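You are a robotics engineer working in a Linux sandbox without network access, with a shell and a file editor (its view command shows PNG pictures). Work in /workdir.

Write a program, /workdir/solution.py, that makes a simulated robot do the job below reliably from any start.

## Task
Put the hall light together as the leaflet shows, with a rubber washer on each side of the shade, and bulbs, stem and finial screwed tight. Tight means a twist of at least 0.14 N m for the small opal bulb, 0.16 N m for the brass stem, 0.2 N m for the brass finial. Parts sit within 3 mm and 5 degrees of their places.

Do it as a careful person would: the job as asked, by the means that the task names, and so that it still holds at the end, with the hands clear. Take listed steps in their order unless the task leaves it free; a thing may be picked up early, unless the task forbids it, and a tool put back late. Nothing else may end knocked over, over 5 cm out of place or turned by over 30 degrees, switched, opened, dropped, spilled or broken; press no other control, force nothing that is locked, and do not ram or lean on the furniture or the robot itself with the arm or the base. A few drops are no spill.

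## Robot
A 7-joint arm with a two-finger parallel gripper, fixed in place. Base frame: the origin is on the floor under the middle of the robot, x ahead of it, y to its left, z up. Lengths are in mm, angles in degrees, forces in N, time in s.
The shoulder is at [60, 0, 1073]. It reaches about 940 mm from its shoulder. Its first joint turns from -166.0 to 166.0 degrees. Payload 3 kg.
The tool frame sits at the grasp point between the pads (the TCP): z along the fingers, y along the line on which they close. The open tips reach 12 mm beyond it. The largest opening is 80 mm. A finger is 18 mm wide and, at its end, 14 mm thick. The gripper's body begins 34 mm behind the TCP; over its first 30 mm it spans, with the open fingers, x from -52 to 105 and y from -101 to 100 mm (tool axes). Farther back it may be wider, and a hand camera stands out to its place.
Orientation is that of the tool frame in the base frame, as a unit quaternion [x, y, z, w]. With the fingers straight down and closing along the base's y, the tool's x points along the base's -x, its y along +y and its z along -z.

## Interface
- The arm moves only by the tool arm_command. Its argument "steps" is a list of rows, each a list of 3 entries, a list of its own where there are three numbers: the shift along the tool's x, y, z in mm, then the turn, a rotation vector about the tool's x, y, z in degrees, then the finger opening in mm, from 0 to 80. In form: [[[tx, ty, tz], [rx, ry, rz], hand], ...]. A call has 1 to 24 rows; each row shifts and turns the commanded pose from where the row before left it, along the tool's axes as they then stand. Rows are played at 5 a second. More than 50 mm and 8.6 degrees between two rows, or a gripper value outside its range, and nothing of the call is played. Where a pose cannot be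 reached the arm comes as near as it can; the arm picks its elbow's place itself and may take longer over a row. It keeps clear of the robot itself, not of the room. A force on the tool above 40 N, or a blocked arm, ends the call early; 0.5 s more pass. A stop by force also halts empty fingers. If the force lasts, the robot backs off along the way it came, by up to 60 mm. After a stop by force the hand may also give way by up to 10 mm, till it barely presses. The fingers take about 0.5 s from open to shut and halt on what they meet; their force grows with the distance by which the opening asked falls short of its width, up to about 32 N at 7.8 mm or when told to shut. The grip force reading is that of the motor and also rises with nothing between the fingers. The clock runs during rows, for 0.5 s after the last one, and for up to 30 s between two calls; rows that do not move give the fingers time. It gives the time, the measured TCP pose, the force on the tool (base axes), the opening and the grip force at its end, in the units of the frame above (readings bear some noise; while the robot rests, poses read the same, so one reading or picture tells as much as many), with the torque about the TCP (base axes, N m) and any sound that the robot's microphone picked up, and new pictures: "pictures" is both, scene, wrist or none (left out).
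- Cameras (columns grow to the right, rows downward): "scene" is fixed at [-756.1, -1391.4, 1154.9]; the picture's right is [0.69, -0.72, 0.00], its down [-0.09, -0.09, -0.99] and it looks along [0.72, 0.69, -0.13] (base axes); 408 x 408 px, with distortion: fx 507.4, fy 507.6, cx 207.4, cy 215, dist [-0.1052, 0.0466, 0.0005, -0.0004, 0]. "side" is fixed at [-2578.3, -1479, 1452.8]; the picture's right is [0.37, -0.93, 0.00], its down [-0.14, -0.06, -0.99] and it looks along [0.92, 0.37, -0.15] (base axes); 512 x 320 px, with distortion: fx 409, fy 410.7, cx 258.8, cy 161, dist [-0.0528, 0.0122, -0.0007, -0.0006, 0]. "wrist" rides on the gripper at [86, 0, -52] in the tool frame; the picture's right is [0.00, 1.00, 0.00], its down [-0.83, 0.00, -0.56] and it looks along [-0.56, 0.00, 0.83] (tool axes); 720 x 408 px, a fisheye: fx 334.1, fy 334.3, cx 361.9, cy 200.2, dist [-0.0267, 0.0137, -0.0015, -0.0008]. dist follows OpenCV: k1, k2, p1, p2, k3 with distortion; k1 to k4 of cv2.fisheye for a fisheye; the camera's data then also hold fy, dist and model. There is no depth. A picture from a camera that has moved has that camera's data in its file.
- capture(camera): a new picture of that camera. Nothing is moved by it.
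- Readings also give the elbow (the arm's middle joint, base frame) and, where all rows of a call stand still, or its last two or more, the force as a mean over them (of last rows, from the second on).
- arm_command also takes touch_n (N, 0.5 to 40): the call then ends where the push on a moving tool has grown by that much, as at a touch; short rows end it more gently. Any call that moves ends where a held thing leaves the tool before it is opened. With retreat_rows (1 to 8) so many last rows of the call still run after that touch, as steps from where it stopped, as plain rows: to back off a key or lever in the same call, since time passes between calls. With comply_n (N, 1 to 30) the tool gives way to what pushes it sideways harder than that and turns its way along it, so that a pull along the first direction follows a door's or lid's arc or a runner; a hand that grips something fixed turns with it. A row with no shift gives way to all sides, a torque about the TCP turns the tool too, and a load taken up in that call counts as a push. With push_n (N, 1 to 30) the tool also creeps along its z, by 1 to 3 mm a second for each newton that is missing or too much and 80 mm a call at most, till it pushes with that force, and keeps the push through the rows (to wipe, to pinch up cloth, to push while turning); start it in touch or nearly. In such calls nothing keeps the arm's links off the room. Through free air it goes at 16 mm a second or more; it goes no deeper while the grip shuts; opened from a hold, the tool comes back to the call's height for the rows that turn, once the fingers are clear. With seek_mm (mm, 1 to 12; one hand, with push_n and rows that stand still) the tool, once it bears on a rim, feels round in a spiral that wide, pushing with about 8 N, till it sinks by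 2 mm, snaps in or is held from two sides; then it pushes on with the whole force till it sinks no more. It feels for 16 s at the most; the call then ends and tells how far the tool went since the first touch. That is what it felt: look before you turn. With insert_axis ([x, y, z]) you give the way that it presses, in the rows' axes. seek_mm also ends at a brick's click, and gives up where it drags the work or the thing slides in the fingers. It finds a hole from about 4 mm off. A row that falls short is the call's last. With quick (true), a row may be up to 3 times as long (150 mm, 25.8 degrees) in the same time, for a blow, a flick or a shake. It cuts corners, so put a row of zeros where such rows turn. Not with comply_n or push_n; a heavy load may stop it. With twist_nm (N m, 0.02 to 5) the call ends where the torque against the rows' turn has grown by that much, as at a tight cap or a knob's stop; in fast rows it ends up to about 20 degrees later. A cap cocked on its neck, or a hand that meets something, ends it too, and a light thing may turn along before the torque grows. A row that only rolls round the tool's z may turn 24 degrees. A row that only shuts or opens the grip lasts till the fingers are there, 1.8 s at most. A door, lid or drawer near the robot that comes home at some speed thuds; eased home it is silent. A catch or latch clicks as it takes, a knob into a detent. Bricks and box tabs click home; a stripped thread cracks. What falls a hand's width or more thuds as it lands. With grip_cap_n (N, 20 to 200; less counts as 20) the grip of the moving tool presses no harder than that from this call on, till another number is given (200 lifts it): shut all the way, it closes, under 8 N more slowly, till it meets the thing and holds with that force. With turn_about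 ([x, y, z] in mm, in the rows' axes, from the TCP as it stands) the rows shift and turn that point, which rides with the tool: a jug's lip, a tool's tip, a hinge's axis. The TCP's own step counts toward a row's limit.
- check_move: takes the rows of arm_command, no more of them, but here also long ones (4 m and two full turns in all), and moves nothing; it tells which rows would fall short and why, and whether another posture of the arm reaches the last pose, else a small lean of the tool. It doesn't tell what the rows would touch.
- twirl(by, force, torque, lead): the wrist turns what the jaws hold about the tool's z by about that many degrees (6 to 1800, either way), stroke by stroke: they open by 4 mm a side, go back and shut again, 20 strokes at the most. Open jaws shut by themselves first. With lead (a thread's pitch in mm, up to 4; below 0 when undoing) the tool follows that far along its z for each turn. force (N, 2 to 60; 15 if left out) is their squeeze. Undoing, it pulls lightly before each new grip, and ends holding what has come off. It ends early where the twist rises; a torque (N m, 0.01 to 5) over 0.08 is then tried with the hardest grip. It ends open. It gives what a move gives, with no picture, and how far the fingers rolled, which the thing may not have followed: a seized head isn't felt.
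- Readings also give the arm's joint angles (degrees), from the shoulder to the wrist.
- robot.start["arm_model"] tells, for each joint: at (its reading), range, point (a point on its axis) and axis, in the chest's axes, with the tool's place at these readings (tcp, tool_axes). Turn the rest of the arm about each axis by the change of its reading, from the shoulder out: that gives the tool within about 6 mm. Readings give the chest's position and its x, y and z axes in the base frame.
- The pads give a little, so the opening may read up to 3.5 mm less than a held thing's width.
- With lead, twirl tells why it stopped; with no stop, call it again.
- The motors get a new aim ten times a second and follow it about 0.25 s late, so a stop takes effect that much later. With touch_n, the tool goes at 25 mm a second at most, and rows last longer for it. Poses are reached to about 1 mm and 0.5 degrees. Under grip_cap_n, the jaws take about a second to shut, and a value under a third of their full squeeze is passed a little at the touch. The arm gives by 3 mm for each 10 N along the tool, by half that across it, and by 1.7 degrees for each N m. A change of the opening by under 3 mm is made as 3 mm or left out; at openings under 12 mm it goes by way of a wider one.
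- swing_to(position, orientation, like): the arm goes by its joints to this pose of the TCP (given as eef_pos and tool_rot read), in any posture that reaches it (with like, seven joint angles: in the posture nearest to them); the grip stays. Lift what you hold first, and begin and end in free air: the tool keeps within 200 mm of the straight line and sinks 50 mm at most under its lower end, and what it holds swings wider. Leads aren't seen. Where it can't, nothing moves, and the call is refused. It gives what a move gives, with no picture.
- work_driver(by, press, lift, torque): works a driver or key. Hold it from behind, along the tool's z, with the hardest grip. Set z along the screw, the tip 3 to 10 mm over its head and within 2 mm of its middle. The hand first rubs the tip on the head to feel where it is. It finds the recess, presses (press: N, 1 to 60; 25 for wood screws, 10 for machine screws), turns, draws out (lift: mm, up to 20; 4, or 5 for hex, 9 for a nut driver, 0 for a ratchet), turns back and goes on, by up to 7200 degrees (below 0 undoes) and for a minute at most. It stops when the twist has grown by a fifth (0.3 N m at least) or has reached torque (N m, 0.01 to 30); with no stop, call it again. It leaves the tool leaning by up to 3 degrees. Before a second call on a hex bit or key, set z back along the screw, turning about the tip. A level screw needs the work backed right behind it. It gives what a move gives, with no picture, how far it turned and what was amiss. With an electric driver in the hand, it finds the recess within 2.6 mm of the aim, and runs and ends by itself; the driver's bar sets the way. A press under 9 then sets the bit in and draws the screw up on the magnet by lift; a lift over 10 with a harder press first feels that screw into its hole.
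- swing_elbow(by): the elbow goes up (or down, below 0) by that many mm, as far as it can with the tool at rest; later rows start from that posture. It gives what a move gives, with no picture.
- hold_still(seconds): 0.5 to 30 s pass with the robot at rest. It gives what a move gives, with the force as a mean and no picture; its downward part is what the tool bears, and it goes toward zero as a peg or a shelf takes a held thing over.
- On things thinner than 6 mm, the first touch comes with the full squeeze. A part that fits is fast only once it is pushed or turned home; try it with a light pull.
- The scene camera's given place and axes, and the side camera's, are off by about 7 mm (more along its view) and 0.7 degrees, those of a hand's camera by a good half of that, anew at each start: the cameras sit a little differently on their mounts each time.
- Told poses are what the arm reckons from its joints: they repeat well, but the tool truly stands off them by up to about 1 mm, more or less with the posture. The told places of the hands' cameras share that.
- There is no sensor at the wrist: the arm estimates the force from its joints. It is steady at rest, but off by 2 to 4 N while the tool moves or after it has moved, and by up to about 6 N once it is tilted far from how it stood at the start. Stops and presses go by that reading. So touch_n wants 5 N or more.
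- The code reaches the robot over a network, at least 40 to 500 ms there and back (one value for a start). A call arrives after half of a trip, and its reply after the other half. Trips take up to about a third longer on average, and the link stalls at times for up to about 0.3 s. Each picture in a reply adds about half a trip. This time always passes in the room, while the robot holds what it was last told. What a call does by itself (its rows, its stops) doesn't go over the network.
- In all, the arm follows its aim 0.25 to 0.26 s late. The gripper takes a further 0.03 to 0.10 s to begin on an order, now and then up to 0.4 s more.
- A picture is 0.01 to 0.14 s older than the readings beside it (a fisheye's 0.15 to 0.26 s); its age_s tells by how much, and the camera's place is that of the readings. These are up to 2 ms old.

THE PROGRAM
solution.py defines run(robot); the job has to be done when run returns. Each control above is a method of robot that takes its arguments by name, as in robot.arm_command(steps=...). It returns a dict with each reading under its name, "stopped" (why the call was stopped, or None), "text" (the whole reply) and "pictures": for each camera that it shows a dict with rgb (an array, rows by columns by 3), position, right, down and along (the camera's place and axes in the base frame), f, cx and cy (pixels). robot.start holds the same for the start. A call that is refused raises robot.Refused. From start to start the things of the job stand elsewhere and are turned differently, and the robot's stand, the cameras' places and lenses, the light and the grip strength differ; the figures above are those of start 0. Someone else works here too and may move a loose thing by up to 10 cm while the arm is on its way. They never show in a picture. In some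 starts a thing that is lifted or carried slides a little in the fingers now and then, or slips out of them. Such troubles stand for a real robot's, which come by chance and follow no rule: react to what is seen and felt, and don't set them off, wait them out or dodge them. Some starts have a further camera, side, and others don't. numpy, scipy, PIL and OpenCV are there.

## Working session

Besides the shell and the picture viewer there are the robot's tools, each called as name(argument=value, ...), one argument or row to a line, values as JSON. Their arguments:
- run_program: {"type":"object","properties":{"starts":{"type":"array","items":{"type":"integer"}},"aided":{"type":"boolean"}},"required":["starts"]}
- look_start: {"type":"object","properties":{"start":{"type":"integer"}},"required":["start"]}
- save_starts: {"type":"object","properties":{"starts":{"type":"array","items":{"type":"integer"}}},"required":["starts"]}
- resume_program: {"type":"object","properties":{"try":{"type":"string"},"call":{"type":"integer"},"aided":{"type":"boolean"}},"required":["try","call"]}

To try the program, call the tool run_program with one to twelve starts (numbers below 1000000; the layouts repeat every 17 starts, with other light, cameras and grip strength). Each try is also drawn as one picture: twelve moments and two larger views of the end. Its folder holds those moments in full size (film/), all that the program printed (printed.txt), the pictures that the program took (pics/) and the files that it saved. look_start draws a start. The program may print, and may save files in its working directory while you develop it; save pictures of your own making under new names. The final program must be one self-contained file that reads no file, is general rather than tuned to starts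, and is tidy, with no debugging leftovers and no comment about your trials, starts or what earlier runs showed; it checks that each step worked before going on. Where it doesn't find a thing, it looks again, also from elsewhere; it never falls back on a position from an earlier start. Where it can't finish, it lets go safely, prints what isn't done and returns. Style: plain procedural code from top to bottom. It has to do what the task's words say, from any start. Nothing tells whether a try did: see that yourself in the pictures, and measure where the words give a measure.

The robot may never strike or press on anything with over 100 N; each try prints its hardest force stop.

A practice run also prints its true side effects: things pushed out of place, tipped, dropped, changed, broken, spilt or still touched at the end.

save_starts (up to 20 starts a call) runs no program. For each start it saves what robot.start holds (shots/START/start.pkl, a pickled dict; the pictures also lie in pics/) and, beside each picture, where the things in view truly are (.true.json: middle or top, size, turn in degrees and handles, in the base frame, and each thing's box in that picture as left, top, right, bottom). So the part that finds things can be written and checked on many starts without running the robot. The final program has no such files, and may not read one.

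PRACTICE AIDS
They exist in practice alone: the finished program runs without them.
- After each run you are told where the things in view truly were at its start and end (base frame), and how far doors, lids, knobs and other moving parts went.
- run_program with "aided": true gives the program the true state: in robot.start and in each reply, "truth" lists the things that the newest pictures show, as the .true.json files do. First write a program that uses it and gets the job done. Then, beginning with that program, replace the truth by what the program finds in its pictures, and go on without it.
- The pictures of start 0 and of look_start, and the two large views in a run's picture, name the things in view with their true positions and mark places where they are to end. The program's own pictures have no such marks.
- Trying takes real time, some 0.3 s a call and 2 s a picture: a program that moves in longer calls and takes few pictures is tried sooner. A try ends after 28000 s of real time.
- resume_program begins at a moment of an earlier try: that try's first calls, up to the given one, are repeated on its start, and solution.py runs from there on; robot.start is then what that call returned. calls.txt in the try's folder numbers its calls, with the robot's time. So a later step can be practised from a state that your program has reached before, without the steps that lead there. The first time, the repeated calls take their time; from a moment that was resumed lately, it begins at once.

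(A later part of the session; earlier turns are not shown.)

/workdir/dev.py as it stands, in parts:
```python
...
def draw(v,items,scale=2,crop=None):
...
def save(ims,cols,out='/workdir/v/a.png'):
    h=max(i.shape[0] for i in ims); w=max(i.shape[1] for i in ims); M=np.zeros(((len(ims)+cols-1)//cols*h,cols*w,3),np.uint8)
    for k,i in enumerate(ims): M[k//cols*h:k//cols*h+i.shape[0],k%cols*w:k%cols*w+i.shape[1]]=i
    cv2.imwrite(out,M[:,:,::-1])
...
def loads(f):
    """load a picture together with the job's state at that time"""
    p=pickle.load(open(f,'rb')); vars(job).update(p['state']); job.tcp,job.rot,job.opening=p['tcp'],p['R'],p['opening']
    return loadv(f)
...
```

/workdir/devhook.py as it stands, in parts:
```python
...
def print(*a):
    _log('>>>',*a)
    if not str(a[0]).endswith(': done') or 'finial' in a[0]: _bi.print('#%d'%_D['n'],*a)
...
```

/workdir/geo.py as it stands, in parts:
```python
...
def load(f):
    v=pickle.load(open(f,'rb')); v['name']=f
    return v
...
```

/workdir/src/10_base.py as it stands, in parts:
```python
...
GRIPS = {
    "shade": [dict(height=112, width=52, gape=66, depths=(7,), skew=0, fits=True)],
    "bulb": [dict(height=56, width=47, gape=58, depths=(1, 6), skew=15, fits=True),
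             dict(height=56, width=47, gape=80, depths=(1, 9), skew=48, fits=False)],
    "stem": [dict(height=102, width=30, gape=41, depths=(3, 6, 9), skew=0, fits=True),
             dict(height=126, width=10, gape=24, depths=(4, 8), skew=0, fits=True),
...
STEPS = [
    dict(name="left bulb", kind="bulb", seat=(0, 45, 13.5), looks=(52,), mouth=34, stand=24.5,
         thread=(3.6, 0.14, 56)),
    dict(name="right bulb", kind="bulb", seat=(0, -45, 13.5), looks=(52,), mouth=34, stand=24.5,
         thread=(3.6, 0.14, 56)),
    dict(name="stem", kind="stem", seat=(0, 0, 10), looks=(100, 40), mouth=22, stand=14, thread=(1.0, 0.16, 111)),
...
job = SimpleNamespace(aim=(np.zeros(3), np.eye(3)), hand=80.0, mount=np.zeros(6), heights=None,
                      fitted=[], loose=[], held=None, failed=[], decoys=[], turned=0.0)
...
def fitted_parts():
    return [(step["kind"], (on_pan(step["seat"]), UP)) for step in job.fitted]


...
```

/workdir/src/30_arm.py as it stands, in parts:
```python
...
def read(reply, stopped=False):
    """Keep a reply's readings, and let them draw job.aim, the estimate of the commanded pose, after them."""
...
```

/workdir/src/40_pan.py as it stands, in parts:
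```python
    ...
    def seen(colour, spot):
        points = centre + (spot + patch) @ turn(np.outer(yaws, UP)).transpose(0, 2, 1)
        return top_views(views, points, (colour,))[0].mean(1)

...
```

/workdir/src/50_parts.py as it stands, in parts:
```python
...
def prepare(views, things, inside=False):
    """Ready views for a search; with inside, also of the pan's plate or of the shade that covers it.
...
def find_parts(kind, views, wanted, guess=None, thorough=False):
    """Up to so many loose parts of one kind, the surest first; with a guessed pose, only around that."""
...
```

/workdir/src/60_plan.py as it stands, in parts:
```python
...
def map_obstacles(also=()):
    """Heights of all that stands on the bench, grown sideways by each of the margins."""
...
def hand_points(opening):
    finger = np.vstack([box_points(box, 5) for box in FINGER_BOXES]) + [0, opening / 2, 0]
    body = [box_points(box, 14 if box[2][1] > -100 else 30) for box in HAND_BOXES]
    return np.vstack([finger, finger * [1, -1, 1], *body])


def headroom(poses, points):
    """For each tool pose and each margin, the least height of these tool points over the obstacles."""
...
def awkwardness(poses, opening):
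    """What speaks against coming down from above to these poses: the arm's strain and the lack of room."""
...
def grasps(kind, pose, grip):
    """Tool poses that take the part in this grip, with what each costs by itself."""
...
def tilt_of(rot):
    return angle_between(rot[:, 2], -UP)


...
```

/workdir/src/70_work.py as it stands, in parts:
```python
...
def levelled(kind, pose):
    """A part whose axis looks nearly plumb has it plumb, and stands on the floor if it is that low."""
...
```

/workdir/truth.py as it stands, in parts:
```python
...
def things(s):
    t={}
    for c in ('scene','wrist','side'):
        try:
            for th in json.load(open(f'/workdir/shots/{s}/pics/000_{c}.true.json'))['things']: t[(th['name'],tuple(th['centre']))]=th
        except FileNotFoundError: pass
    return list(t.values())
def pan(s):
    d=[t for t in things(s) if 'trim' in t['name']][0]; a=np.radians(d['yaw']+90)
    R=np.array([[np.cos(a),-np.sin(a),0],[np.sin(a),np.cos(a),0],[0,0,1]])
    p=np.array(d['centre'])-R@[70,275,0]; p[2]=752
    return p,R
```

View /workdir/runs/033_start309/film.png

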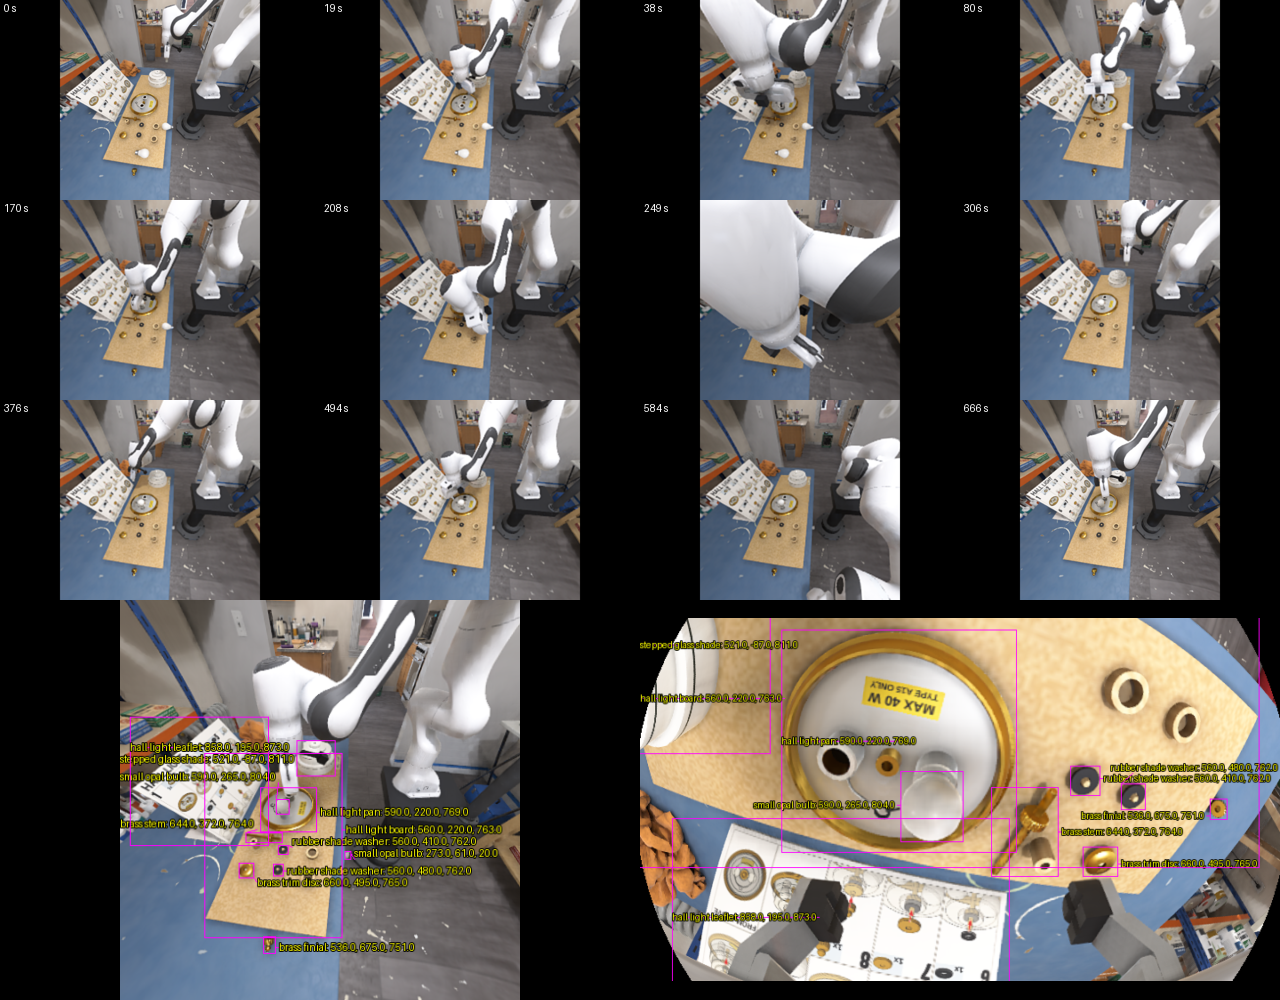

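```bash
cd /workdir && for d in runs/02[0-9]_* runs/03*; do [ -f $d/log.txt ] || continue; s=$(grep ">>>" $d/log.txt | grep -v ": done" | grep -v "SABOTAGE\|dropped" | sed -e 's/>>> //' -e 's/the arm was stopped on its way (stopped in //' -e 's/; the commanded.*//' | cut -c1-60 | tr '\n' '|' | cut -c1-230); echo "$(basename $d): $s"; done
```

```text
020_start10: 
020_start11: 
020_start12: 
020_start13: 
020_start14: 
020_start15: 
020_start16: 
020_start9: 
021_start4: 
022_start4: stem: the stem does not go into its place|finial: the finial does not sit in its place|finial: the finial is nowhere to be seen|finial: the finial is nowhere to be seen|finial: the finial is nowhere to be seen|finial: the arm was 
023_start0: 
023_start13: 
023_start2: 
023_start3: shade: row 5: the held thing left the tool|upper washer: the upper washer does not sit in its place|upper washer: the washer is nowhere to be seen|upper washer: the washer is nowhere to be seen|upper washer: the washer is nowhere 
023_start5: 
023_start7: 
024_start1: 
024_start10: finial: row 4: the held thing left the tool|
024_start11: 
024_start12: 
024_start14: 
024_start15: 
024_start16: finial: there is no way to grip the finial where it is|finial: there is no way to grip the finial where it is|
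024_start21: finial: the finial turns without getting tight|finial: the finial turns without getting tight|finial: the finial turns without getting tight|finial: the finial turns without getting tight|Stopped: the finial could not be fitted. N
024_start3: 
024_start6: 
024_start8: 
024_start9: stem: the stem does not go into its place|
026_start102: 
026_start103: 
026_start104: 
026_start105: 
026_start106: 
026_start107: 
026_start108: 
026_start109: 
026_start110: 
026_start111: 
026_start112: Stopped: the pan's sockets can't be made out. Not done: left|
026_start113: 
027_start112: 
027_start200: left bulb: row 7: the held thing left the tool|stem: row 4: the held thing left the tool|stem: row 4: the held thing left the tool|upper washer: there is no way to grip the washer where it is|upper washer: the fingers did not clos
027_start201: stem: row 6: the held thing left the tool|finial: row 3: the held thing left the tool|finial: the finial is nowhere to be seen|finial: the finial is nowhere to be seen|finial: the finial is nowhere to be seen|Stopped: the finial c
027_start202: 
027_start203: 
027_start204: 
027_start205: 
027_start206: 
027_start207: shade: the shade is no longer where it was|
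027_start208: lower washer: the lower washer does not go into its place|lower washer: there is no way to grip the washer where it is|upper washer: the fingers did not close on the washer as the|upper washer: the fingers did not close on the was
027_start209: finial: the arm falls short of a pose|
027_start210: 
029_start200: 
030_start200: 
030_start201: 
030_start208: 
030_start209: 
030_start211: left bulb: row 8: the held thing left the tool|
030_start212: 
030_start213: 
030_start214: left bulb: the bulb has slipped in the fingers|right bulb: the bulb is nowhere to be seen|right bulb: the bulb is nowhere to be seen|right bulb: the bulb is nowhere to be seen|right bulb: the bulb is nowhere to be seen|Stopped: th
030_start215: 
030_start216: 
030_start217: 
030_start218: 
031_start301: trim disc: the pan can't be made out|trim disc: the pan can't be made out|trim disc: the pan can't be made out|Stopped: the trim disc could not be fitted. Not done: trim d|
031_start302: upper washer: the washer is nowhere to be seen|upper washer: the washer is nowhere to be seen|upper washer: the washer is nowhere to be seen|upper washer: the washer is nowhere to be seen|Stopped: the upper washer could not be fit
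031_start303: right bulb: row 5: the force on the tool passed its limit at|
031_start304: stem: the stem does not go into its place|trim disc: row 5: the held thing left the tool|trim disc: row 4: the held thing left the tool|finial: row 5: the held thing left the tool|
031_start305: right bulb: row 16: the force on the tool passed its limit a|trim disc: the pan can't be made out|trim disc: the pan can't be made out|trim disc: the pan can't be made out|Stopped: the trim disc could not be fitted. Not done: trim
031_start306: trim disc: the disc is nowhere to be seen|trim disc: the disc is nowhere to be seen|trim disc: the disc is nowhere to be seen|Stopped: the trim disc could not be fitted. Not done: trim d|
031_start307: right bulb: row 4: the held thing left the tool|trim disc: the pan can't be made out|trim disc: the pan can't be made out|trim disc: the pan can't be made out|Stopped: the trim disc could not be fitted. Not done: trim d|
031_start308: trim disc: row 6: the held thing left the tool|
032_start307: 
033_start309: right bulb: row 4: the held thing left the tool|right bulb: the bulb is nowhere to be seen|right bulb: the bulb is nowhere to be seen|right bulb: the bulb is nowhere to be seen|Stopped: the right bulb could not be fitted. Not done
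033_start310: lower washer: there is no way to grip the washer where it is|shade: row 4: the held thing left the tool|upper washer: there is no way to grip the washer where it is|upper washer: the arm falls short of a pose|upper washer: there i
033_start311: 
033_start312: upper washer: the washer is nowhere to be seen|upper washer: the washer is nowhere to be seen|upper washer: the washer is nowhere to be seen|Stopped: the upper washer could not be fitted. Not done: upp|
033_start313: right bulb: row 4: the held thing left the tool|stem: there is no way to grip the stem where it is|stem: there is no way to grip the stem where it is|stem: there is no way to grip the stem where it is|Stopped: the stem could not b
033_start314: 
033_start315: stem: there is no way to grip the stem where it is|stem: there is no way to grip the stem where it is|stem: there is no way to grip the stem where it is|Stopped: the stem could not be fitted. Not done: stem, lower|
033_start316: stem: row 5: the held thing left the tool|stem: the stem is nowhere to be seen|stem: the stem is nowhere to be seen|stem: the stem is nowhere to be seen|Stopped: the stem could not be fitted. Not done: stem, lower|
```

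```bash
cd /workdir && cat dev.py | head -60; ls shots | head -40; cat truth.py | head -30; cat t17.py
```

```text
import glob,pickle,sys,time
exec(''.join(open(f).read() for f in sorted(glob.glob('/workdir/src/[1-8]*.py'))))
np.set_printoptions(suppress=True,precision=2,linewidth=170)
def loadv(f,opening=None):
    p=pickle.load(open(f,'rb')); v=make_view(p,p['tcp'],p['R'],p.get('opening',80) if opening is None else opening); v['name']=f; v['truth']=p.get('truth'); return v
def draw(v,items,scale=2,crop=None):
    im=cv2.resize(v['rgb'].clip(0,255).astype(np.uint8),None,fx=scale,fy=scale,interpolation=cv2.INTER_CUBIC)
    m=cv2.resize(v['clear'],None,fx=scale,fy=scale).astype(np.uint8); im[cv2.morphologyEx(m,cv2.MORPH_GRADIENT,np.ones((2,2)))>0]=(0,255,255)
    allp=[]
    for it in items:
        P=outline(it[0],it[1],v)[0] if isinstance(it[0],str) else it
        uv=(project(v,P)+.5)*scale-.5; allp.append(uv)
        for u in uv: cv2.circle(im,(int(round(u[0])),int(round(u[1]))),1,(255,0,0),-1)
    if crop:
        c=np.vstack(allp); c=((c.min(0)+c.max(0))/2).astype(int); im=cv2.getRectSubPix(im,crop,(float(c[0]),float(c[1])))
    return im
def save(ims,cols,out='/workdir/v/a.png'):
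    h=max(i.shape[0] for i in ims); w=max(i.shape[1] for i in ims); M=np.zeros(((len(ims)+cols-1)//cols*h,cols*w,3),np.uint8)
    for k,i in enumerate(ims): M[k//cols*h:k//cols*h+i.shape[0],k%cols*w:k%cols*w+i.shape[1]]=i
    cv2.imwrite(out,M[:,:,::-1])
from types import SimpleNamespace as NS
def layout(s,n=5):
    d=glob.glob('/workdir/runs/0[12][90]_start%d'%s)[-1]; d=[x for x in glob.glob('/workdir/runs/*_start%d'%s) if x.split('/')[-1][:3] in('019','020')][0]
    c=pickle.load(open(d+'/cal.pkl','rb')); job.mount=c['mount']; job.pan=job.board=c['pan']; job.pan_yaw=c['yaw']; job.board_axes=turn(c['yaw']*UP)
    job.robot=NS(start=pickle.load(open('/workdir/shots/%d/start.pkl'%s,'rb')))
    return [loadv(f) for f in sorted(glob.glob(d+'/p*.pkl'))[-n:]]
def loads(f):
    """load a picture together with the job's state at that time"""
    p=pickle.load(open(f,'rb')); vars(job).update(p['state']); job.tcp,job.rot,job.opening=p['tcp'],p['R'],p['opening']
    return loadv(f)
def tru(v,kind): return [(t['centre'],t['tilt']) for t in v['truth'] if t['name'].endswith(kind)]
0
1
10
11
12
13
14
15
16
17
18
19
2
20
21
22
23
24
25
26
27
28
29
3
30
31
32
33
34
35
36
4
5
6
7
8
9
import json,pickle,numpy as np
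def things(s):
    t={}
    for c in ('scene','wrist','side'):
        try:
            for th in json.load(open(f'/workdir/shots/{s}/pics/000_{c}.true.json'))['things']: t[(th['name'],tuple(th['centre']))]=th
        except FileNotFoundError: pass
    return list(t.values())
def pan(s):
    d=[t for t in things(s) if 'trim' in t['name']][0]; a=np.radians(d['yaw']+90)
    R=np.array([[np.cos(a),-np.sin(a),0],[np.sin(a),np.cos(a),0],[0,0,1]])
    p=np.array(d['centre'])-R@[70,275,0]; p[2]=752
    return p,R
import sys,re,glob
for d in sys.argv[1:]:
    L=open(d+'/log.txt').read().split('=== step ')[1:]
    out=[]
    for s in L:
        name=s.split(' at call')[0]
        g=re.findall(r'plan_grasp .* tilt (\d+) grip \((\S+), \d+\) fits (\w)',s)
        tries=len(re.findall(r'follow_held',s))
        tl=re.findall(r'tilt (\d+) .*TOUCH',s)
        out.append('%s:%d/%d%s'%(name.split()[-1][:3],len(g),tries,'@'+tl[-1] if tl and tl[-1]!='0' else ''))
    print(d.split('/')[-1].ljust(12),' '.join(o.ljust(12) for o in out))
```

```bash
cd /workdir && cat > t44.py <<'E'
from truth import *
np.set_printoptions(suppress=True,precision=0)
for s in range(17):
    try: p,R=pan(s)
    except Exception as e: print(s,'no disc'); continue
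    out=[];seen=set()
    for t in things(s):
        n=t['name'].split()[-1]
        if n in('bulb','stem','finial','shade','washer','disc'):
            q=(np.array(t['centre'])-p)@R
            k=(n,round(q[0]/8),round(q[1]/8))
            if k in seen: continue
            seen.add(k); out.append('%s(%d,%d,t%d)'%(n[:3],q[0],q[1],t['tilt']))
    print(s,p,' '.join(sorted(out)))
E
python3 t44.py; python3 - <<'E'
import json
for th in json.load(open('/workdir/shots/3/pics/000_scene.true.json'))['things']: print(th['name'],th.get('centre'),th.get('size'),th.get('yaw'))
E
```

```text
0 [ 573. -191.  752.] bul(-132,333,t79) bul(-177,105,t77) dis(70,275,t0) fin(-152,221,t0) sha(-6,-335,t0) ste(90,166,t84) was(-30,190,t0) was(-30,259,t0)
1 [590. 220. 752.] bul(-186,102,t70) bul(-80,402,t77) dis(70,275,t0) fin(72,376,t0) sha(-79,-267,t0) ste(-190,165,t94) was(-30,190,t0) was(-30,260,t0)
2 [690. 270. 752.] bul(-180,169,t77) bul(-55,406,t77) dis(70,275,t0) fin(-124,332,t0) sha(-25,-318,t0) ste(-100,187,t84) was(-30,190,t0) was(-30,260,t0)
3 [590. 220. 752.] bul(-207,186,t60) bul(-77,362,t77) dis(70,275,t0) fin(-54,455,t111) sha(-69,-307,t0) ste(54,152,t84) was(-30,190,t0) was(-30,260,t0)
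4 [540. 220. 752.] bul(-170,120,t77) bul(-62,358,t77) dis(70,275,t0) fin(24,331,t0) sha(-22,-287,t0) ste(-99,164,t84) was(-30,190,t0) was(-30,260,t0)
5 [540. 270. 752.] bul(-197,127,t69) bul(10,463,t79) dis(70,275,t0) fin(-37,318,t0) sha(19,-251,t0) ste(-187,52,t78) was(-30,190,t0) was(-30,260,t0)
6 [640. 220. 752.] bul(-181,37,t73) bul(35,402,t77) dis(70,275,t0) fin(-24,306,t0) sha(-19,-293,t0) ste(-98,204,t84) was(-30,190,t0) was(-30,260,t0)
7 [403. 431. 752.] bul(-12,330,t77) bul(-190,197,t77) dis(70,275,t0) fin(-76,353,t0) sha(-45,-343,t0) ste(21,155,t90) was(-29,189,t18) was(-29,260,t0)
8 [540. 370. 752.] bul(-130,190,t0) bul(-134,337,t77) dis(70,275,t0) fin(-73,339,t0) sha(-21,-318,t0) ste(35,202,t84) was(-30,190,t0) was(-30,260,t0)
9 [640. 320. 752.] bul(-166,351,t77) bul(-171,103,t77) dis(70,275,t0) fin(-91,269,t0) sha(-17,-355,t0) ste(-85,195,t84) was(-30,190,t0) was(-30,260,t0)
10 [540. 320. 752.] bul(-127,326,t77) bul(-157,137,t77) dis(70,275,t0) fin(53,331,t0) sha(30,-280,t0) ste(-169,35,t83) was(-30,190,t0) was(-30,260,t0)
11 [640. 320. 752.] bul(-130,275,t0) bul(-181,145,t77) dis(70,275,t0) fin(-125,344,t0) sha(36,-266,t0) ste(54,158,t84) was(-30,190,t0) was(-30,260,t0)
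12 [540. 220. 752.] bul(-164,-16,t77) bul(27,462,t77) dis(70,275,t0) fin(-134,343,t0) sha(12,-313,t0) ste(-183,97,t78) was(-30,190,t0) was(-30,260,t0)
13 [640. 270. 752.] bul(-107,333,t77) bul(-194,111,t72) dis(70,275,t0) fin(-141,244,t0) sha(21,-346,t0) ste(48,207,t84) was(-30,190,t0) was(-30,260,t0)
14 [ 537. -226.  752.] bul(-129,275,t0) bul(-183,130,t77) dis(70,275,t0) fin(-17,416,t0) sha(-8,-325,t0) ste(-189,79,t95) was(-28,190,t0) was(-29,260,t0)
15 [540. 320. 752.] bul(-161,64,t77) bul(-51,429,t62) dis(70,275,t0) fin(-120,388,t0) sha(-23,-341,t0) ste(-204,184,t93) was(-30,190,t0) was(-30,260,t0)
16 [540. 270. 752.] bul(-136,365,t77) bul(-177,109,t77) dis(70,275,t0) fin(-34,444,t0) sha(32,-310,t0) ste(-101,182,t84) was(-30,190,t0) was(-30,260,t0)
rubber shade washer [560.0, 410.0, 762.0] [32.0, 32.0, 4.0] -90.0
stepped glass shade [521.0, -87.0, 811.0] [190.0, 185.0, 118.0] -155.0
rubber shade washer [560.0, 480.0, 762.0] [32.0, 32.0, 4.0] -90.0
brass trim disc [660.0, 495.0, 765.0] [44.0, 44.0, 11.0] -90.0
small opal bulb [383.0, 406.0, 769.0] [47.0, 47.0, 80.0] -150.0
small opal bulb [513.0, 582.0, 772.0] [47.0, 47.0, 80.0] 43.0
brass stem [644.0, 372.0, 764.0] [30.0, 30.0, 142.0] -88.0
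brass finial [536.0, 675.0, 751.0] [27.0, 27.0, 32.0] -170.0
hall light board [560.0, 220.0, 763.0] [840.0, 340.0, 47.0] -90.0
hall light pan [590.0, 220.0, 769.0] [228.0, 228.0, 34.0] -90.0
```

```bash
cd /workdir && grep -n "SABOTAGE\|no way\|find_parts stem" runs/033_start313/log.txt runs/033_start315/log.txt | cut -c1-170; grep -B8 -m1 "no way" runs/033_start313/log.txt | cut -c1-150; grep -B8 -m1 "no way" runs/033_start315/log.txt | cut -c1-150;  grep -B8 -m1 "no way" runs/033_start310/log.txt | cut -c1-150; cat t41.py
```

```text
runs/033_start313/log.txt:31:    find_parts stem [307.8 555.6 765.5] t90 ERR [-0.2 -0.4 -1.5] t0
runs/033_start313/log.txt:113:    find_parts stem [308.2 555.5 765. ] t90 ERR [ 0.2 -0.5 -1. ] t-0
runs/033_start313/log.txt:161:    find_parts stem [307.8 554.9 764.8] t89 ERR [-0.2 -1.1 -1.2] t0
runs/033_start313/log.txt:171:>>> SABOTAGE drop stem [-30.  86.  90.]
runs/033_start313/log.txt:212:    find_parts stem [348.3 494.8 774.5] t96 ERR [-0.7 -0.2 -1.5] t1
runs/033_start313/log.txt:220:    find_parts stem [348.7 494.8 775.1] t95 ERR [-0.3 -0.2 -0.9] t0
runs/033_start313/log.txt:221:>>> stem: there is no way to grip the stem where it is
runs/033_start313/log.txt:257:    find_parts stem [348.8 494.7 775.1] t96 ERR [-0.2 -0.3 -0.9] t1
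runs/033_start313/log.txt:265:    find_parts stem [349.1 495.1 774.8] t96 ERR [ 0.1  0.1 -1.2] t1
runs/033_start313/log.txt:266:>>> stem: there is no way to grip the stem where it is
runs/033_start313/log.txt:304:    find_parts stem [348.9 494.9 774.8] t95 ERR [-0.1 -0.1 -1.2] t0
runs/033_start313/log.txt:312:    find_parts stem [349.  494.9 774.6] t96 ERR [-0.  -0.1 -1.4] t1
runs/033_start313/log.txt:313:>>> stem: there is no way to grip the stem where it is
runs/033_start315/log.txt:33:    find_parts stem [555.3 514.9 763.5] t84 ERR [ 0.3 -0.1 -0.5] t-0
runs/033_start315/log.txt:124:    find_parts stem [554.8 514.4 762.5] t84 ERR [-0.2 -0.6 -1.5] t-0
runs/033_start315/log.txt:133:>>> SABOTAGE drop stem [ 36.  61. 121.]
runs/033_start315/log.txt:177:    find_parts stem [717.7 317.6 775.7] t94 ERR [ 0.7 -0.4 -0.3] t-1
runs/033_start315/log.txt:186:    find_parts stem [717.5 318.  775.6] t94 ERR [ 0.5  0.  -0.4] t-1
runs/033_start315/log.txt:187:>>> stem: there is no way to grip the stem where it is
runs/033_start315/log.txt:227:    find_parts stem [717.9 318.2 775.1] t94 ERR [ 0.9  0.2 -0.9] t-1
runs/033_start315/log.txt:236:    find_parts stem [717.5 317.9 775.3] t94 ERR [ 0.5 -0.1 -0.7] t-1
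runs/033_start315/log.txt:237:>>> stem: there is no way to grip the stem where it is
runs/033_start315/log.txt:277:    find_parts stem [717.9 317.9 775.6] t94 ERR [ 0.9 -0.1 -0.4] t-1
runs/033_start315/log.txt:286:    find_parts stem [717.6 317.7 775.4] t94 ERR [ 0.6 -0.3 -0.6] t-1
runs/033_start315/log.txt:287:>>> stem: there is no way to grip the stem where it is
    find_parts disc [257.5 674.9 763.5] t3 ERR [-0.5 -0.1 -1.5] t3
    find_parts finial [ 99.4 625.9 767.8] t2 ERR [-0.6 -1.1 -0.2] t2
    find_parts washer [247.8 544.3 760.3] t1 ERR [-0.2 -0.7 -1.7] t1; washer [198.2 593.5 760.4] t9 ERR [ 0.2 -0.5 -1.6] t9
#146 509s arm_c 19 h 80.0 [376.4, 508.8, 840.4] tilt 0 F [1.9, 1.2, 0.5] op 80.0 J [53, 28, 5, 116, -4, 35, -30] 
#147 picture 
#148 515s arm_c 21 h 80.0 [392.8, 512.6, 871.0] tilt 0 F [-0.5, 2.0, 0.2] op 80.0 J [34, 29, 24, 113, -17, 42, -136] 
#149 picture 
    find_parts stem [348.7 494.8 775.1] t95 ERR [-0.3 -0.2 -0.9] t0
>>> stem: there is no way to grip the stem where it is
    find_parts finial [549.8 588.7 768.3] t1 ERR [ 0.8 -0.3  0.3] t1
    find_parts washer [610.5 509.7 761.6] t5 ERR [ 0.5 -0.3 -0.4] t5; washer [610.6 579.5 761.7] t5 ERR [ 0.6 -0.5 -0.3] t5
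#124 421s arm_c 11 h 80.0 [699.8, 344.8, 842.4] tilt 0 F [0.3, 1.2, -1.1] op 80.0 J [32, 48, -4, 81, 4, 51, -149] 
#125 picture 
#126 427s arm_c 24 h 80.0 [707.0, 345.9, 843.0] tilt 0 F [0.7, -0.9, -0.6] op 80.0 J [50, 54, -30, 78, 30, 56, 0] 
#127 428s arm_c 2 h 80.0 [707.0, 346.0, 843.2] tilt 0 F [0.8, -0.7, -0.3] op 80.0 J [50, 54, -30, 78, 30, 56, -1] 
#128 picture 
    find_parts stem [717.5 318.  775.6] t94 ERR [ 0.5  0.  -0.4] t-1
>>> stem: there is no way to grip the stem where it is
    find_parts washer [608.3 258.  760.4] t8 ERR [ 0.3 -0.   0.4] t-172; washer [511.  480.3 761.7] t7 ERR [ 1.   0.3 -0.3] t7
#193 685s arm_c 24 h 80.0 [611.7, 257.7, 867.2] tilt 0 F [-1.2, 0.2, 2.9] op 79.7 J [44, 28, -20, 114, 15, 40, 27] 
#194 687s arm_c 3 h 80.0 [611.7, 257.8, 830.9] tilt 0 F [0.2, -2.2, 0.0] op 79.7 J [43, 32, -18, 114, 17, 37, 26] 
#195 picture 
#196 693s arm_c 24 h 80.0 [622.7, 250.2, 902.6] tilt 0 F [1.0, -1.3, 0.7] op 79.7 J [20, 24, 4, 112, -3, 44, -124] 
#197 694s arm_c 4 h 80.0 [623.0, 249.5, 860.8] tilt 0 F [-0.3, -1.1, 0.2] op 79.7 J [20, 28, 4, 113, -3, 39, -123] 
#198 picture 
    find_parts washer [607.7 258.5 759.4] t4 ERR [-0.3  0.5 -0.6] t-176
>>> lower washer: there is no way to grip the washer where it is
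from dev import *
import re
job.robot=NS(start=pickle.load(open('/workdir/shots/0/start.pkl','rb')))
for d in sys.argv[1:]:
    L=open(d+'/log.txt').read().split('\n'); pics=[]
    for i,l in enumerate(L):
        m=re.match(r'#(\d+) picture',l)
        if m: pics.append(int(m[1]))
        if 'find_parts disc' in l and 'find_parts' not in L[i-1]+L[i+1]:
            vs=[loads(d+'/p%03d.pkl'%p) for p in pics[-2:]]; job.fitted=STEPS[:len(job.fitted)]
            t=[t['tilt'] for t in vs[0]['truth'] or [] if t['name'].endswith('disc')]
            guess=[p for k,p in job.loose if k=='disc'][0]; job.loose=[x for x in job.loose if x[0]!='disc']
            prepare(vs,fitted_parts()+job.loose); t0=time.time()
            pose=levelled('disc',side_up(find_parts('disc',vs,1,guess)[0],vs)); map_obstacles()
            hand,grip,fits=plan_grasp(STEPS[6],pose); s='%s %s %s %s grasp tilt %.0f fits %s'%(d[5:],t,pose[0],pose[1],tilt_of(hand[1]),fits)
            if not fits:
                loc=in_tool(hand,pose); job.tcp,job.rot=hand; job.aim=hand
                tcp,rot=plan_laying('disc',loc,grip['gape'])
                s+=' %s lay %s tilt %.0f slope %.0f awk %.1f J %s'%([(a,round(b),round(c,1)) for a,b,c in layings('disc',loc)],on_board(tcp).round(),tilt_of(rot),90-angle_between(rot@loc[1],UP),awkwardness([(tcp+4*UP,rot)],55)[0],postures([(tcp,rot)])[0][0].round())
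            print(s,'%.0fs'%(time.time()-t0))
```

```bash
cd /workdir && cat > t45.py <<'E'
from dev import *
job.robot=NS(start=pickle.load(open('/workdir/shots/0/start.pkl','rb')))
ims=[]
for f in ('runs/033_start313/p149.pkl','runs/033_start315/p128.pkl','runs/033_start310/p198.pkl','runs/033_start310/p195.pkl'):
    v=loads(f); ims.append(draw(v,[],1))
save(ims,2)
E
python3 t45.py
```

```text
(no output)
```

View /workdir/v/a.png

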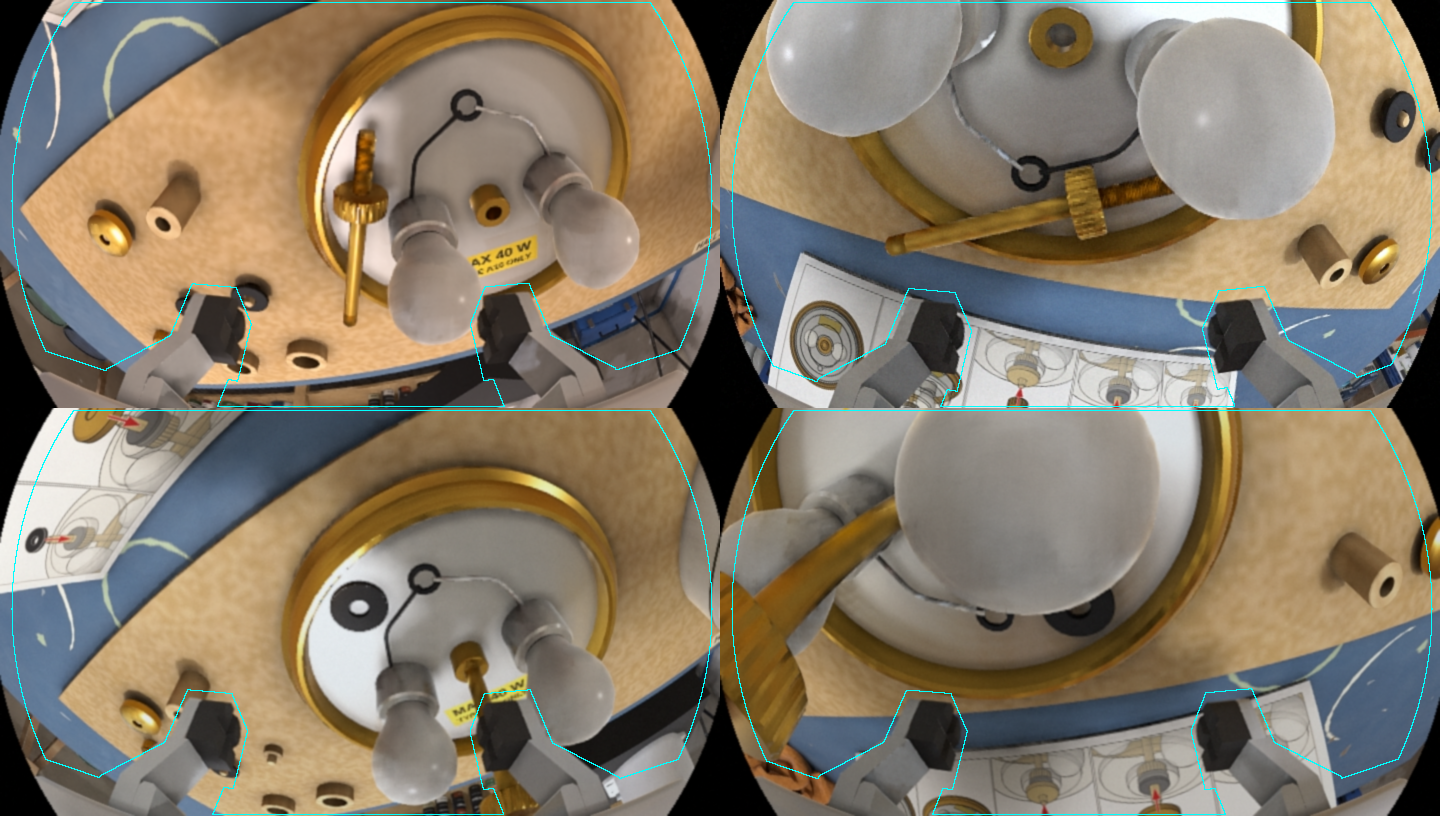

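```bash
cd /workdir && cat > t46.py <<'E'
from dev import *
job.robot=NS(start=pickle.load(open('/workdir/shots/0/start.pkl','rb')))
for d,pics,kind in (('033_start313',(147,149),'stem'),('033_start315',(125,128),'stem'),('033_start310',(195,198),'washer')):
    vs=[loads('runs/%s/p%03d.pkl'%(d,p)) for p in pics]; job.fitted=STEPS[:len(job.fitted)]
    i=[i for i,(k,p) in enumerate(job.loose) if k==kind][0]; guess=job.loose.pop(i)[1]
    prepare(vs,fitted_parts()+job.loose,True)
    pose=levelled(kind,find_parts(kind,vs,1,guess)[0]); map_obstacles()
    print(d,pose[0]-job.pan,pose[1])
    gs=GRIPS[kind]+([dict(height=h,width=10,gape=24,depths=(2,5,9),skew=0,fits=False) for h in (135,85,58,32,20,10)] if kind=='stem' else [])
    for g in gs:
        hands,costs=grasps(kind,pose,g)
        if hands:
            aw=awkwardness(hands,g['gape']); c=costs+aw; i=c.argmin()
            hr=headroom(hands,hand_points(g['gape']))
            print('  ',g['height'],len(hands),'best %.1f'%c[i],'tilt %.0f'%tilt_of(hands[i][1]),hr[i],'max room',hr[:,0].max())
E
python3 t46.py
```

```text
033_start313 [-120.89   40.43   30.47] [ 0.94  0.34 -0.09]
   102 463 best 37.8 tilt 23 [-84.57 -86.02 -87.5  -88.75] max room -56.62822
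   126 286 best 37.7 tilt 52 [-158.75 -162.15 -163.55 -164.45] max room -13.45021
   72 349 best 35.9 tilt 25 [-72.88 -74.78 -77.68 -78.93] max room -58.994656
   45 343 best 33.6 tilt 35 [-11.76 -42.62 -51.91 -58.06] max room -0.59900856
   135 448 best 41.6 tilt 35 [-68.87 -70.43 -73.33 -77.06] max room -12.511954
   85 228 best 34.3 tilt 22 [-77.14 -78.59 -79.59 -80.59] max room -61.22776
   58 526 best 34.1 tilt 41 [-67.07 -69.26 -73.62 -77.98] max room -51.049957
   32 500 best 5.5 tilt 5 [  0.73  -5.93 -14.08 -26.49] max room 0.81311226
   20 509 best 0.8 tilt 10 [1.1 1.1 1.1 1.1] max room 6.7662907
   10 511 best 0.8 tilt 10 [2.81 2.03 2.03 1.67] max room 7.929514
033_start315 [108.46 -65.79  29.49] [-0.44  0.89 -0.08]
   102 472 best 33.1 tilt 22 [-37.72 -38.47 -41.18 -53.17] max room -12.917034
   126 292 best 33.9 tilt 22 [-56.01 -65.01 -72.01 -77.08] max room -44.996292
   72 349 best 32.8 tilt 15 [-30.46 -32.07 -33.07 -35.42] max room -13.646057
   45 349 best 33.1 tilt 27 [-35.54 -38.94 -45.74 -59.34] max room -18.88382
   135 456 best 32.4 tilt 10 [-73.95 -77.95 -80.85 -84.25] max room -53.26784
   85 214 best 33.8 tilt 14 [-49.45 -50.2  -50.95 -52.92] max room -14.985001
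   58 524 best 32.2 tilt 15 [-36.99 -37.74 -38.49 -41.69] max room -16.513962
   32 494 best 34.5 tilt 20 [-42.73 -42.98 -44.57 -53.02] max room -8.260411
   20 504 best 33.9 tilt 20 [-40.06 -40.56 -43.56 -57.16] max room -7.51744
   10 504 best 33.3 tilt 20 [-39.39 -42.79 -49.59 -63.19] max room -6.107277
033_start310 [66.78 39.42  5.  ] [0. 0. 1.]
   2 2160 best 32.1 tilt 15 [-107.32 -108.93 -110.43 -113.54] max room -17.979836
```

```bash
cd /workdir && cat > t47.py <<'E'
from truth import *
np.set_printoptions(suppress=True,precision=0)
for s in range(17):
    p,R=pan(s)
    for t in things(s):
        if 'leaflet' in t['name']: print(s,(np.array(t['centre'])-p)@R,t.get('size'),t.get('yaw'),t.get('tilt'),round(np.degrees(np.arctan2(R[1,0],R[0,0]))));break
E
python3 t47.py
```

```text
(no output)
```

```bash
cd /workdir && python3 - <<'E'
import pickle,glob,numpy as np
np.set_printoptions(suppress=True,precision=0)
for d in sorted(glob.glob('runs/03[13]_*')):
    fs=sorted(glob.glob(d+'/p*.pkl'))
    for f in fs[10:30]:
        p=pickle.load(open(f,'rb')); st=p['state']
        t=[t for t in p['truth'] or [] if 'leaflet' in t['name']]
        if t and 'board' in st:
            t=t[0]; print(d,(np.array(t['centre'])-st['board'])@st['board_axes'],{k:v for k,v in t.items() if k in('size','yaw','tilt')},round(st['pan_yaw'])); break
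E
```

```text
runs/031_start301 [301. -31. 122.] {'size': [420.0, 193.0, 265.0], 'yaw': -100.0, 'tilt': 0} 360
runs/031_start302 [289.  85. 121.] {'size': [420.0, 193.0, 265.0], 'yaw': -86.0, 'tilt': 0} 360
runs/031_start303 [302.  36. 121.] {'size': [420.0, 193.0, 265.0], 'yaw': -130.0, 'tilt': 0} 315
runs/031_start304 [280. -27. 121.] {'size': [420.0, 193.0, 265.0], 'yaw': -91.0, 'tilt': 0} 360
runs/031_start305 [280.   8. 121.] {'size': [420.0, 193.0, 265.0], 'yaw': -86.0, 'tilt': 0} 0
runs/031_start306 [273.  22. 121.] {'size': [420.0, 193.0, 265.0], 'yaw': -136.0, 'tilt': 0} 315
runs/031_start307 [290. -78. 121.] {'size': [420.0, 193.0, 265.0], 'yaw': -90.0, 'tilt': 0} 0
runs/031_start308 [309.  -4. 122.] {'size': [420.0, 193.0, 265.0], 'yaw': -93.0, 'tilt': 0} 360
runs/033_start309 [268. -27. 121.] {'size': [420.0, 193.0, 265.0], 'yaw': -91.0, 'tilt': 0} 360
runs/033_start310 [288. -15. 121.] {'size': [420.0, 193.0, 265.0], 'yaw': -86.0, 'tilt': 0} 360
runs/033_start311 [290. -61. 122.] {'size': [420.0, 193.0, 265.0], 'yaw': -80.0, 'tilt': 0} 0
runs/033_start312 [257. -66. 122.] {'size': [420.0, 193.0, 265.0], 'yaw': -90.0, 'tilt': 0} 360
runs/033_start313 [309.  -0. 122.] {'size': [420.0, 193.0, 265.0], 'yaw': -47.0, 'tilt': 0} 45
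runs/033_start314 [284.  30. 122.] {'size': [420.0, 193.0, 265.0], 'yaw': -83.0, 'tilt': 0} 0
runs/033_start315 [306.  11. 121.] {'size': [420.0, 193.0, 265.0], 'yaw': -96.0, 'tilt': 0} 360
runs/033_start316 [305.  39. 120.] {'size': [420.0, 193.0, 265.0], 'yaw': -97.0, 'tilt': 0} 360
```

```bash
cd /workdir && grep -B9 -A1 "^#.*passed its limit" runs/031_start303/log.txt | cut -c1-220; echo; grep -B9 -A1 "^#.*passed its limit" runs/031_start305/log.txt | cut -c1-220; grep -l "passed its limit" runs/0[23]*/log.txt
```

```text
    find_parts bulb [499.7  -2.6 772.9] t77 ERR [-0.3  1.4  0.9] t0
    plan_grasp [495.   13.  777.2] tilt 35 grip (56, 58) fits True
#55 198s arm_c 14 h 58.0 [495.1, 12.9, 822.1] tilt 35 F [-3.1, 1.8, -1.9] op 57.8 J [10, 14, -1, 145, -68, 38, -37] 
#56 picture 
#57 202s arm_c 16 8 h 58.0 [494.3, 13.0, 777.9] tilt 35 F [-1.5, 3.1, -0.1] op 57.8 J [10, 22, -2, 142, -74, 36, -30] 
    lower False 
#58 204s arm_c 2 h 0.0 [494.3, 13.0, 778.0] tilt 35 F [-1.6, 3.2, -0.2] op 45.4 J [10, 22, -2, 142, -74, 36, -30] 
    pick local mid [-0.3  0.   1.7] ax [-38.5   0.1 -42.4] bulb [499.1  -2.8 772.9] t77 ERR [-0.9  1.2  0.9] t0
#59 207s arm_c 13 h 0.0 [593.0, -158.1, 846.2] tilt 36 F [10.3, 10.0, 11.9] op 45.4 J [-2, 22, -11, 130, -70, 28, -57] 
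#60 209s arm_c 5 h 0.0 [592.6, -158.1, 846.1] tilt 36 F [-0.9, 4.1, 2.9] op 45.4 J [-2, 22, -12, 130, -71, 28, -56] ['stops so far: 1, the hardest at 40 N', 'stopped in row 5: the force on the tool passed its limit at 40
>>> right bulb: the arm was stopped on its way (stopped in row 5: the force on the tool passed its limit at 40 N (the readings are from after the stop); the commanded pose is now the measured one)

    find_parts bulb [404.6 634.  772.8] t78 ERR [ 0.6 -1.   0.8] t1
    plan_grasp [416.3 622.5 776.8] tilt 40 grip (56, 58) fits True
#92 249s arm_c 24 h 58.0 [416.2, 622.6, 822.2] tilt 40 F [0.3, 0.6, 1.5] op 57.9 J [54, 48, -2, 87, 55, 53, 60] 
#93 250s arm_c 1 h 58.0 [416.1, 622.5, 822.1] tilt 40 F [0.5, 0.6, 1.3] op 57.9 J [54, 48, -2, 87, 55, 53, 60] 
#94 picture 
#95 254s arm_c 17 8 h 58.0 [416.4, 623.2, 776.0] tilt 40 F [0.5, 1.4, 1.8] op 57.9 J [54, 54, 0, 84, 56, 51, 58] 
    lower False 
#96 256s arm_c 2 h 0.0 [416.5, 623.2, 776.0] tilt 40 F [-0.2, 1.0, 2.6] op 46.1 J [54, 54, -1, 84, 56, 51, 58] 
    pick local mid [0.3 0.  0.3] ax [-35.4  -0.  -45. ] bulb [405.  634.6 772.7] t78 ERR [ 1.  -0.4  0.7] t1
#97 260s arm_c 16 h 0.0 [581.3, 339.3, 854.1] tilt 41 F [-0.1, 1.5, 2.3] op 46.1 J [34, 40, -12, 95, 47, 73, 42] ['stops so far: 1, the hardest at 44 N', 'stopped in row 16: the force on the tool passed its limit at 44 N
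>>> right bulb: the arm was stopped on its way (stopped in row 16: the force on the tool passed its limit at 44 N (the readings are from after the stop); the commanded pose is now the measured one)
runs/024_start15/log.txt
runs/026_start106/log.txt
runs/031_start303/log.txt
runs/031_start305/log.txt
```

```bash
cd /workdir && grep -B5 -A2 "^#.*passed its limit" runs/024_start15/log.txt | cut -c1-260; echo; grep -B5 -A2 "^#.*passed its limit" runs/026_start106/log.txt | cut -c1-260; grep -h "hardest" runs/030*/log.txt | sed 's/.*hardest/hardest/' | cut -c1-20 | sort | uniq -c
```

```text
#69 228s arm_c 10 h 64.0 [541.5, 276.6, 882.4] tilt 0 F [-0.5, 0.9, 0.8] op 63.6 J [23, 17, 7, 126, -4, 36, -88] 
#70 picture bulb [541, 276, 815] y-60 t0
    seen_at 24.3 q 0.75 ev 0.47 bulb [540.5 276.4 815.8] t2 ERR [-0.5  0.4  0.8] t2
#71 233s arm_c 18 8 h 64.0 [540.2, 276.0, 831.2] tilt 0 F [-1.0, 0.7, 0.4] op 63.6 J [23, 24, 6, 126, -5, 30, -86] 
    lower False 
#72 235s twirl 1080.0 15 0.28 3.6 h  [540.0, 275.7, 831.7] tilt 0 F [-1.4, -0.1, -0.5] op 46.7 J [23, 24, 6, 126, -5, 30, -86] ['stops so far: 1, the hardest at 40 N', 'stopped: the force on the tool passed its limit at 40 N (the readings are from after the st
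#73 300s twirl 1080.0 15 0.28 3.6 h  [539.9, 275.8, 822.1] tilt 1 F [0.7, 1.5, 0.1] op 70.3 J [48, 26, -18, 125, 15, 31, 80] ['stops so far: 1, the hardest at 40 N', 'fingers rolled: 1080.0', 'strokes: 7']
#74 313s twirl 405.0 15 0.28 3.6 h  [540.1, 275.4, 822.1] tilt 0 F [-1.0, 1.9, -0.5] op 69.7 J [49, 26, -19, 126, 17, 31, 87] ['stops so far: 1, the hardest at 40 N', 'fingers rolled: 7.0', 'strokes: 2', 'stopped: the twist at the wrist rose to the torque aske

#75 picture bulb [540, 175, 815] y-40 t0
    seen_at 24.6 q 0.74 ev 0.50 bulb [540.1 177.8 816.3] t1 ERR [0.1 2.8 1.3] t1
#76 261s arm_c 18 8 h 64.0 [541.1, 176.9, 831.6] tilt 0 F [-0.9, -0.4, 1.0] op 63.8 J [13, 19, 6, 135, -5, 27, -86] 
    lower False 
#77 328s twirl 1080.0 15 0.28 3.6 h  [540.0, 176.4, 821.1] tilt 0 F [-0.6, 1.0, 1.8] op 70.0 J [42, 22, -20, 135, 17, 26, 78] ['fingers rolled: 1080.0', 'strokes: 7']
#78 330s twirl 405.0 15 0.28 3.6 h  [539.6, 176.2, 821.2] tilt 0 F [-2.0, 0.3, 1.8] op 46.0 J [42, 22, -20, 135, 17, 26, 78] ['stops so far: 1, the hardest at 40 N', 'stopped: the force on the tool passed its limit at 40 N (the readings are from after the stop
#79 342s twirl 405.0 15 0.28 3.6 h  [539.6, 176.2, 821.5] tilt 0 F [-0.8, 0.4, 1.6] op 68.9 J [43, 22, -21, 134, 18, 26, 84] ['stops so far: 1, the hardest at 40 N', 'fingers rolled: 2.0', 'strokes: 2', 'stopped: the twist at the wrist rose to the torque asked
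#80 343s arm_c 4 h 69.0 [539.4, 175.9, 882.0] tilt 0 F [-0.4, 0.7, 0.6] op 68.9 J [46, 13, -25, 135, 10, 33, 90] ['stops so far: 1, the hardest at 40 N']
```

```bash
cd /workdir && cat > t48.py <<'E'
import re,glob,pickle,numpy as np
np.set_printoptions(suppress=True,precision=0)
for d in sorted(glob.glob('runs/0[23]*/log.txt')):
    L=open(d).read().split('\n')
    for i,l in enumerate(L):
        if l.startswith('#') and 'held thing left' in l:
            pk=[x for x in L[:i] if x.strip().startswith('pick ')]
            if not pk: continue
            m=re.search(r'\] (\w+) \[([^\]]*)\]',pk[-1]); kind=m[1]; p0=np.array(m[2].split(),float)
            st=pickle.load(open(d.replace('log.txt','state0.pkl'),'rb')); ob=lambda p:(p-st['board'])@st['board_axes']
            tcp=np.array(eval(re.search(r'h \S+ (\[[^\]]*\])',l)[1]))
            nx=[x for x in L[i:] if x.strip().startswith('find_parts '+kind)]
            p1=[np.array(a.split(),float) for a in re.findall(kind+r' \[([^\]]*)\]',nx[0])] if nx else []
            p1=min(p1,key=lambda p:np.linalg.norm(p-p0)) if p1 else None
            print(d[5:-8],kind,'from',ob(p0),'tcp at stop',ob(tcp),'found',p1 if p1 is None else ob(p1))
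E
python3 t48.py
```

```text
023_start3 ax from [-589. -220. -809.] tcp at stop [ -69. -308.  287.] found None
024_start10 ax from [-556. -317. -807.] tcp at stop [ 53. 329. 136.] found None
027_start200 ax from [-669. -269. -799.] tcp at stop [-77. 250.  79.] found None
027_start200 ax from [-695. -274. -747.] tcp at stop [-14. 168.  90.] found None
027_start200 ax from [-674. -274. -796.] tcp at stop [-110.  354.  127.] found None
027_start201 ax from [-581. -260. -746.] tcp at stop [-157.  164.   70.] found None
027_start201 ax from [-541. -220. -809.] tcp at stop [-17. 416. 123.] found None
030_start211 ax from [-620.   12. -789.] tcp at stop [-20. 223.  98.] found None
030_start214 ax from [-489. -319. -778.] tcp at stop [ 3. 46. 94.] found None
031_start304 ax from [-526. -319. -807.] tcp at stop [-80. 142. 161.] found None
031_start304 ax from [-517. -319. -804.] tcp at stop [-80. 141. 149.] found None
031_start304 ax from [-546. -319. -809.] tcp at stop [-105.  341.  135.] found None
031_start307 ax from [-539. -227. -774.] tcp at stop [-71. 400. 150.] found None
031_start308 ax from [-651. -265. -791.] tcp at stop [ 66. 273. 227.] found None
033_start309 ax from [-563. -218. -802.] tcp at stop [-191.  192.  137.] found None
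033_start310 ax from [-540. -221. -809.] tcp at stop [   7. -242.  250.] found None
033_start313 ax from [-550.  -50. -777.] tcp at stop [-193.  180.  164.] found None
033_start316 ax from [-582. -321. -788.] tcp at stop [-136.    5.  118.] found None
```

```bash
cd /workdir && sed -i 's/m=re.search(r.\\] (\\w+) \\\[(\[^\\\]\]\*)\\\].,pk\[-1\])/m=re.search(r"\\] (bulb|stem|shade|finial|disc|washer) \\[([^\\]]*)\\]",pk[-1])/' t48.py && python3 t48.py
```

```text
023_start3 shade from [ -69. -307.   59.] tcp at stop [ -69. -308.  287.] found None
024_start10 finial from [ 54. 331.  16.] tcp at stop [ 53. 329. 136.] found [ 60. 330.  17.]
027_start200 bulb from [-108.  331.   21.] tcp at stop [-77. 250.  79.] found [-87. 249.  23.]
027_start200 stem from [ 46. 207.  12.] tcp at stop [-14. 168.  90.] found [ 34. 197.  13.]
027_start200 stem from [-80. 344.  12.] tcp at stop [-110.  354.  127.] found [-79. 345.  13.]
027_start201 stem from [-190.   79.    5.] tcp at stop [-157.  164.   70.] found [-158.  116.   12.]
027_start201 finial from [-17. 416.  15.] tcp at stop [-17. 416. 123.] found [ 214. -401.    4.]
030_start211 bulb from [-13. 329.  21.] tcp at stop [-20. 223.  98.] found [-124.  231.   22.]
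030_start214 bulb from [-158.  134.   22.] tcp at stop [ 3. 46. 94.] found [-127.  327.   23.]
031_start304 disc from [-79. 139.  10.] tcp at stop [-80. 142. 161.] found [-77. 139.   9.]
031_start304 disc from [-77. 139.  10.] tcp at stop [-80. 141. 149.] found [-60. 191.   4.]
031_start304 finial from [-119.  387.   16.] tcp at stop [-105.  341.  135.] found [-128.  353.   10.]
031_start307 bulb from [-79. 403.  21.] tcp at stop [-71. 400. 150.] found [-89. 544.  10.]
031_start308 disc from [ 72. 275.  14.] tcp at stop [ 66. 273. 227.] found [ 70. 275.  13.]
033_start309 bulb from [-205.  188.   18.] tcp at stop [-191.  192.  137.] found [ 174. -198.    7.]
033_start310 shade from [   8. -241.   59.] tcp at stop [   7. -242.  250.] found [   9. -244.   59.]
033_start313 bulb from [-191.  197.   21.] tcp at stop [-193.  180.  164.] found [-181.  178.   21.]
033_start316 stem from [-169.   35.   11.] tcp at stop [-136.    5.  118.] found None
```

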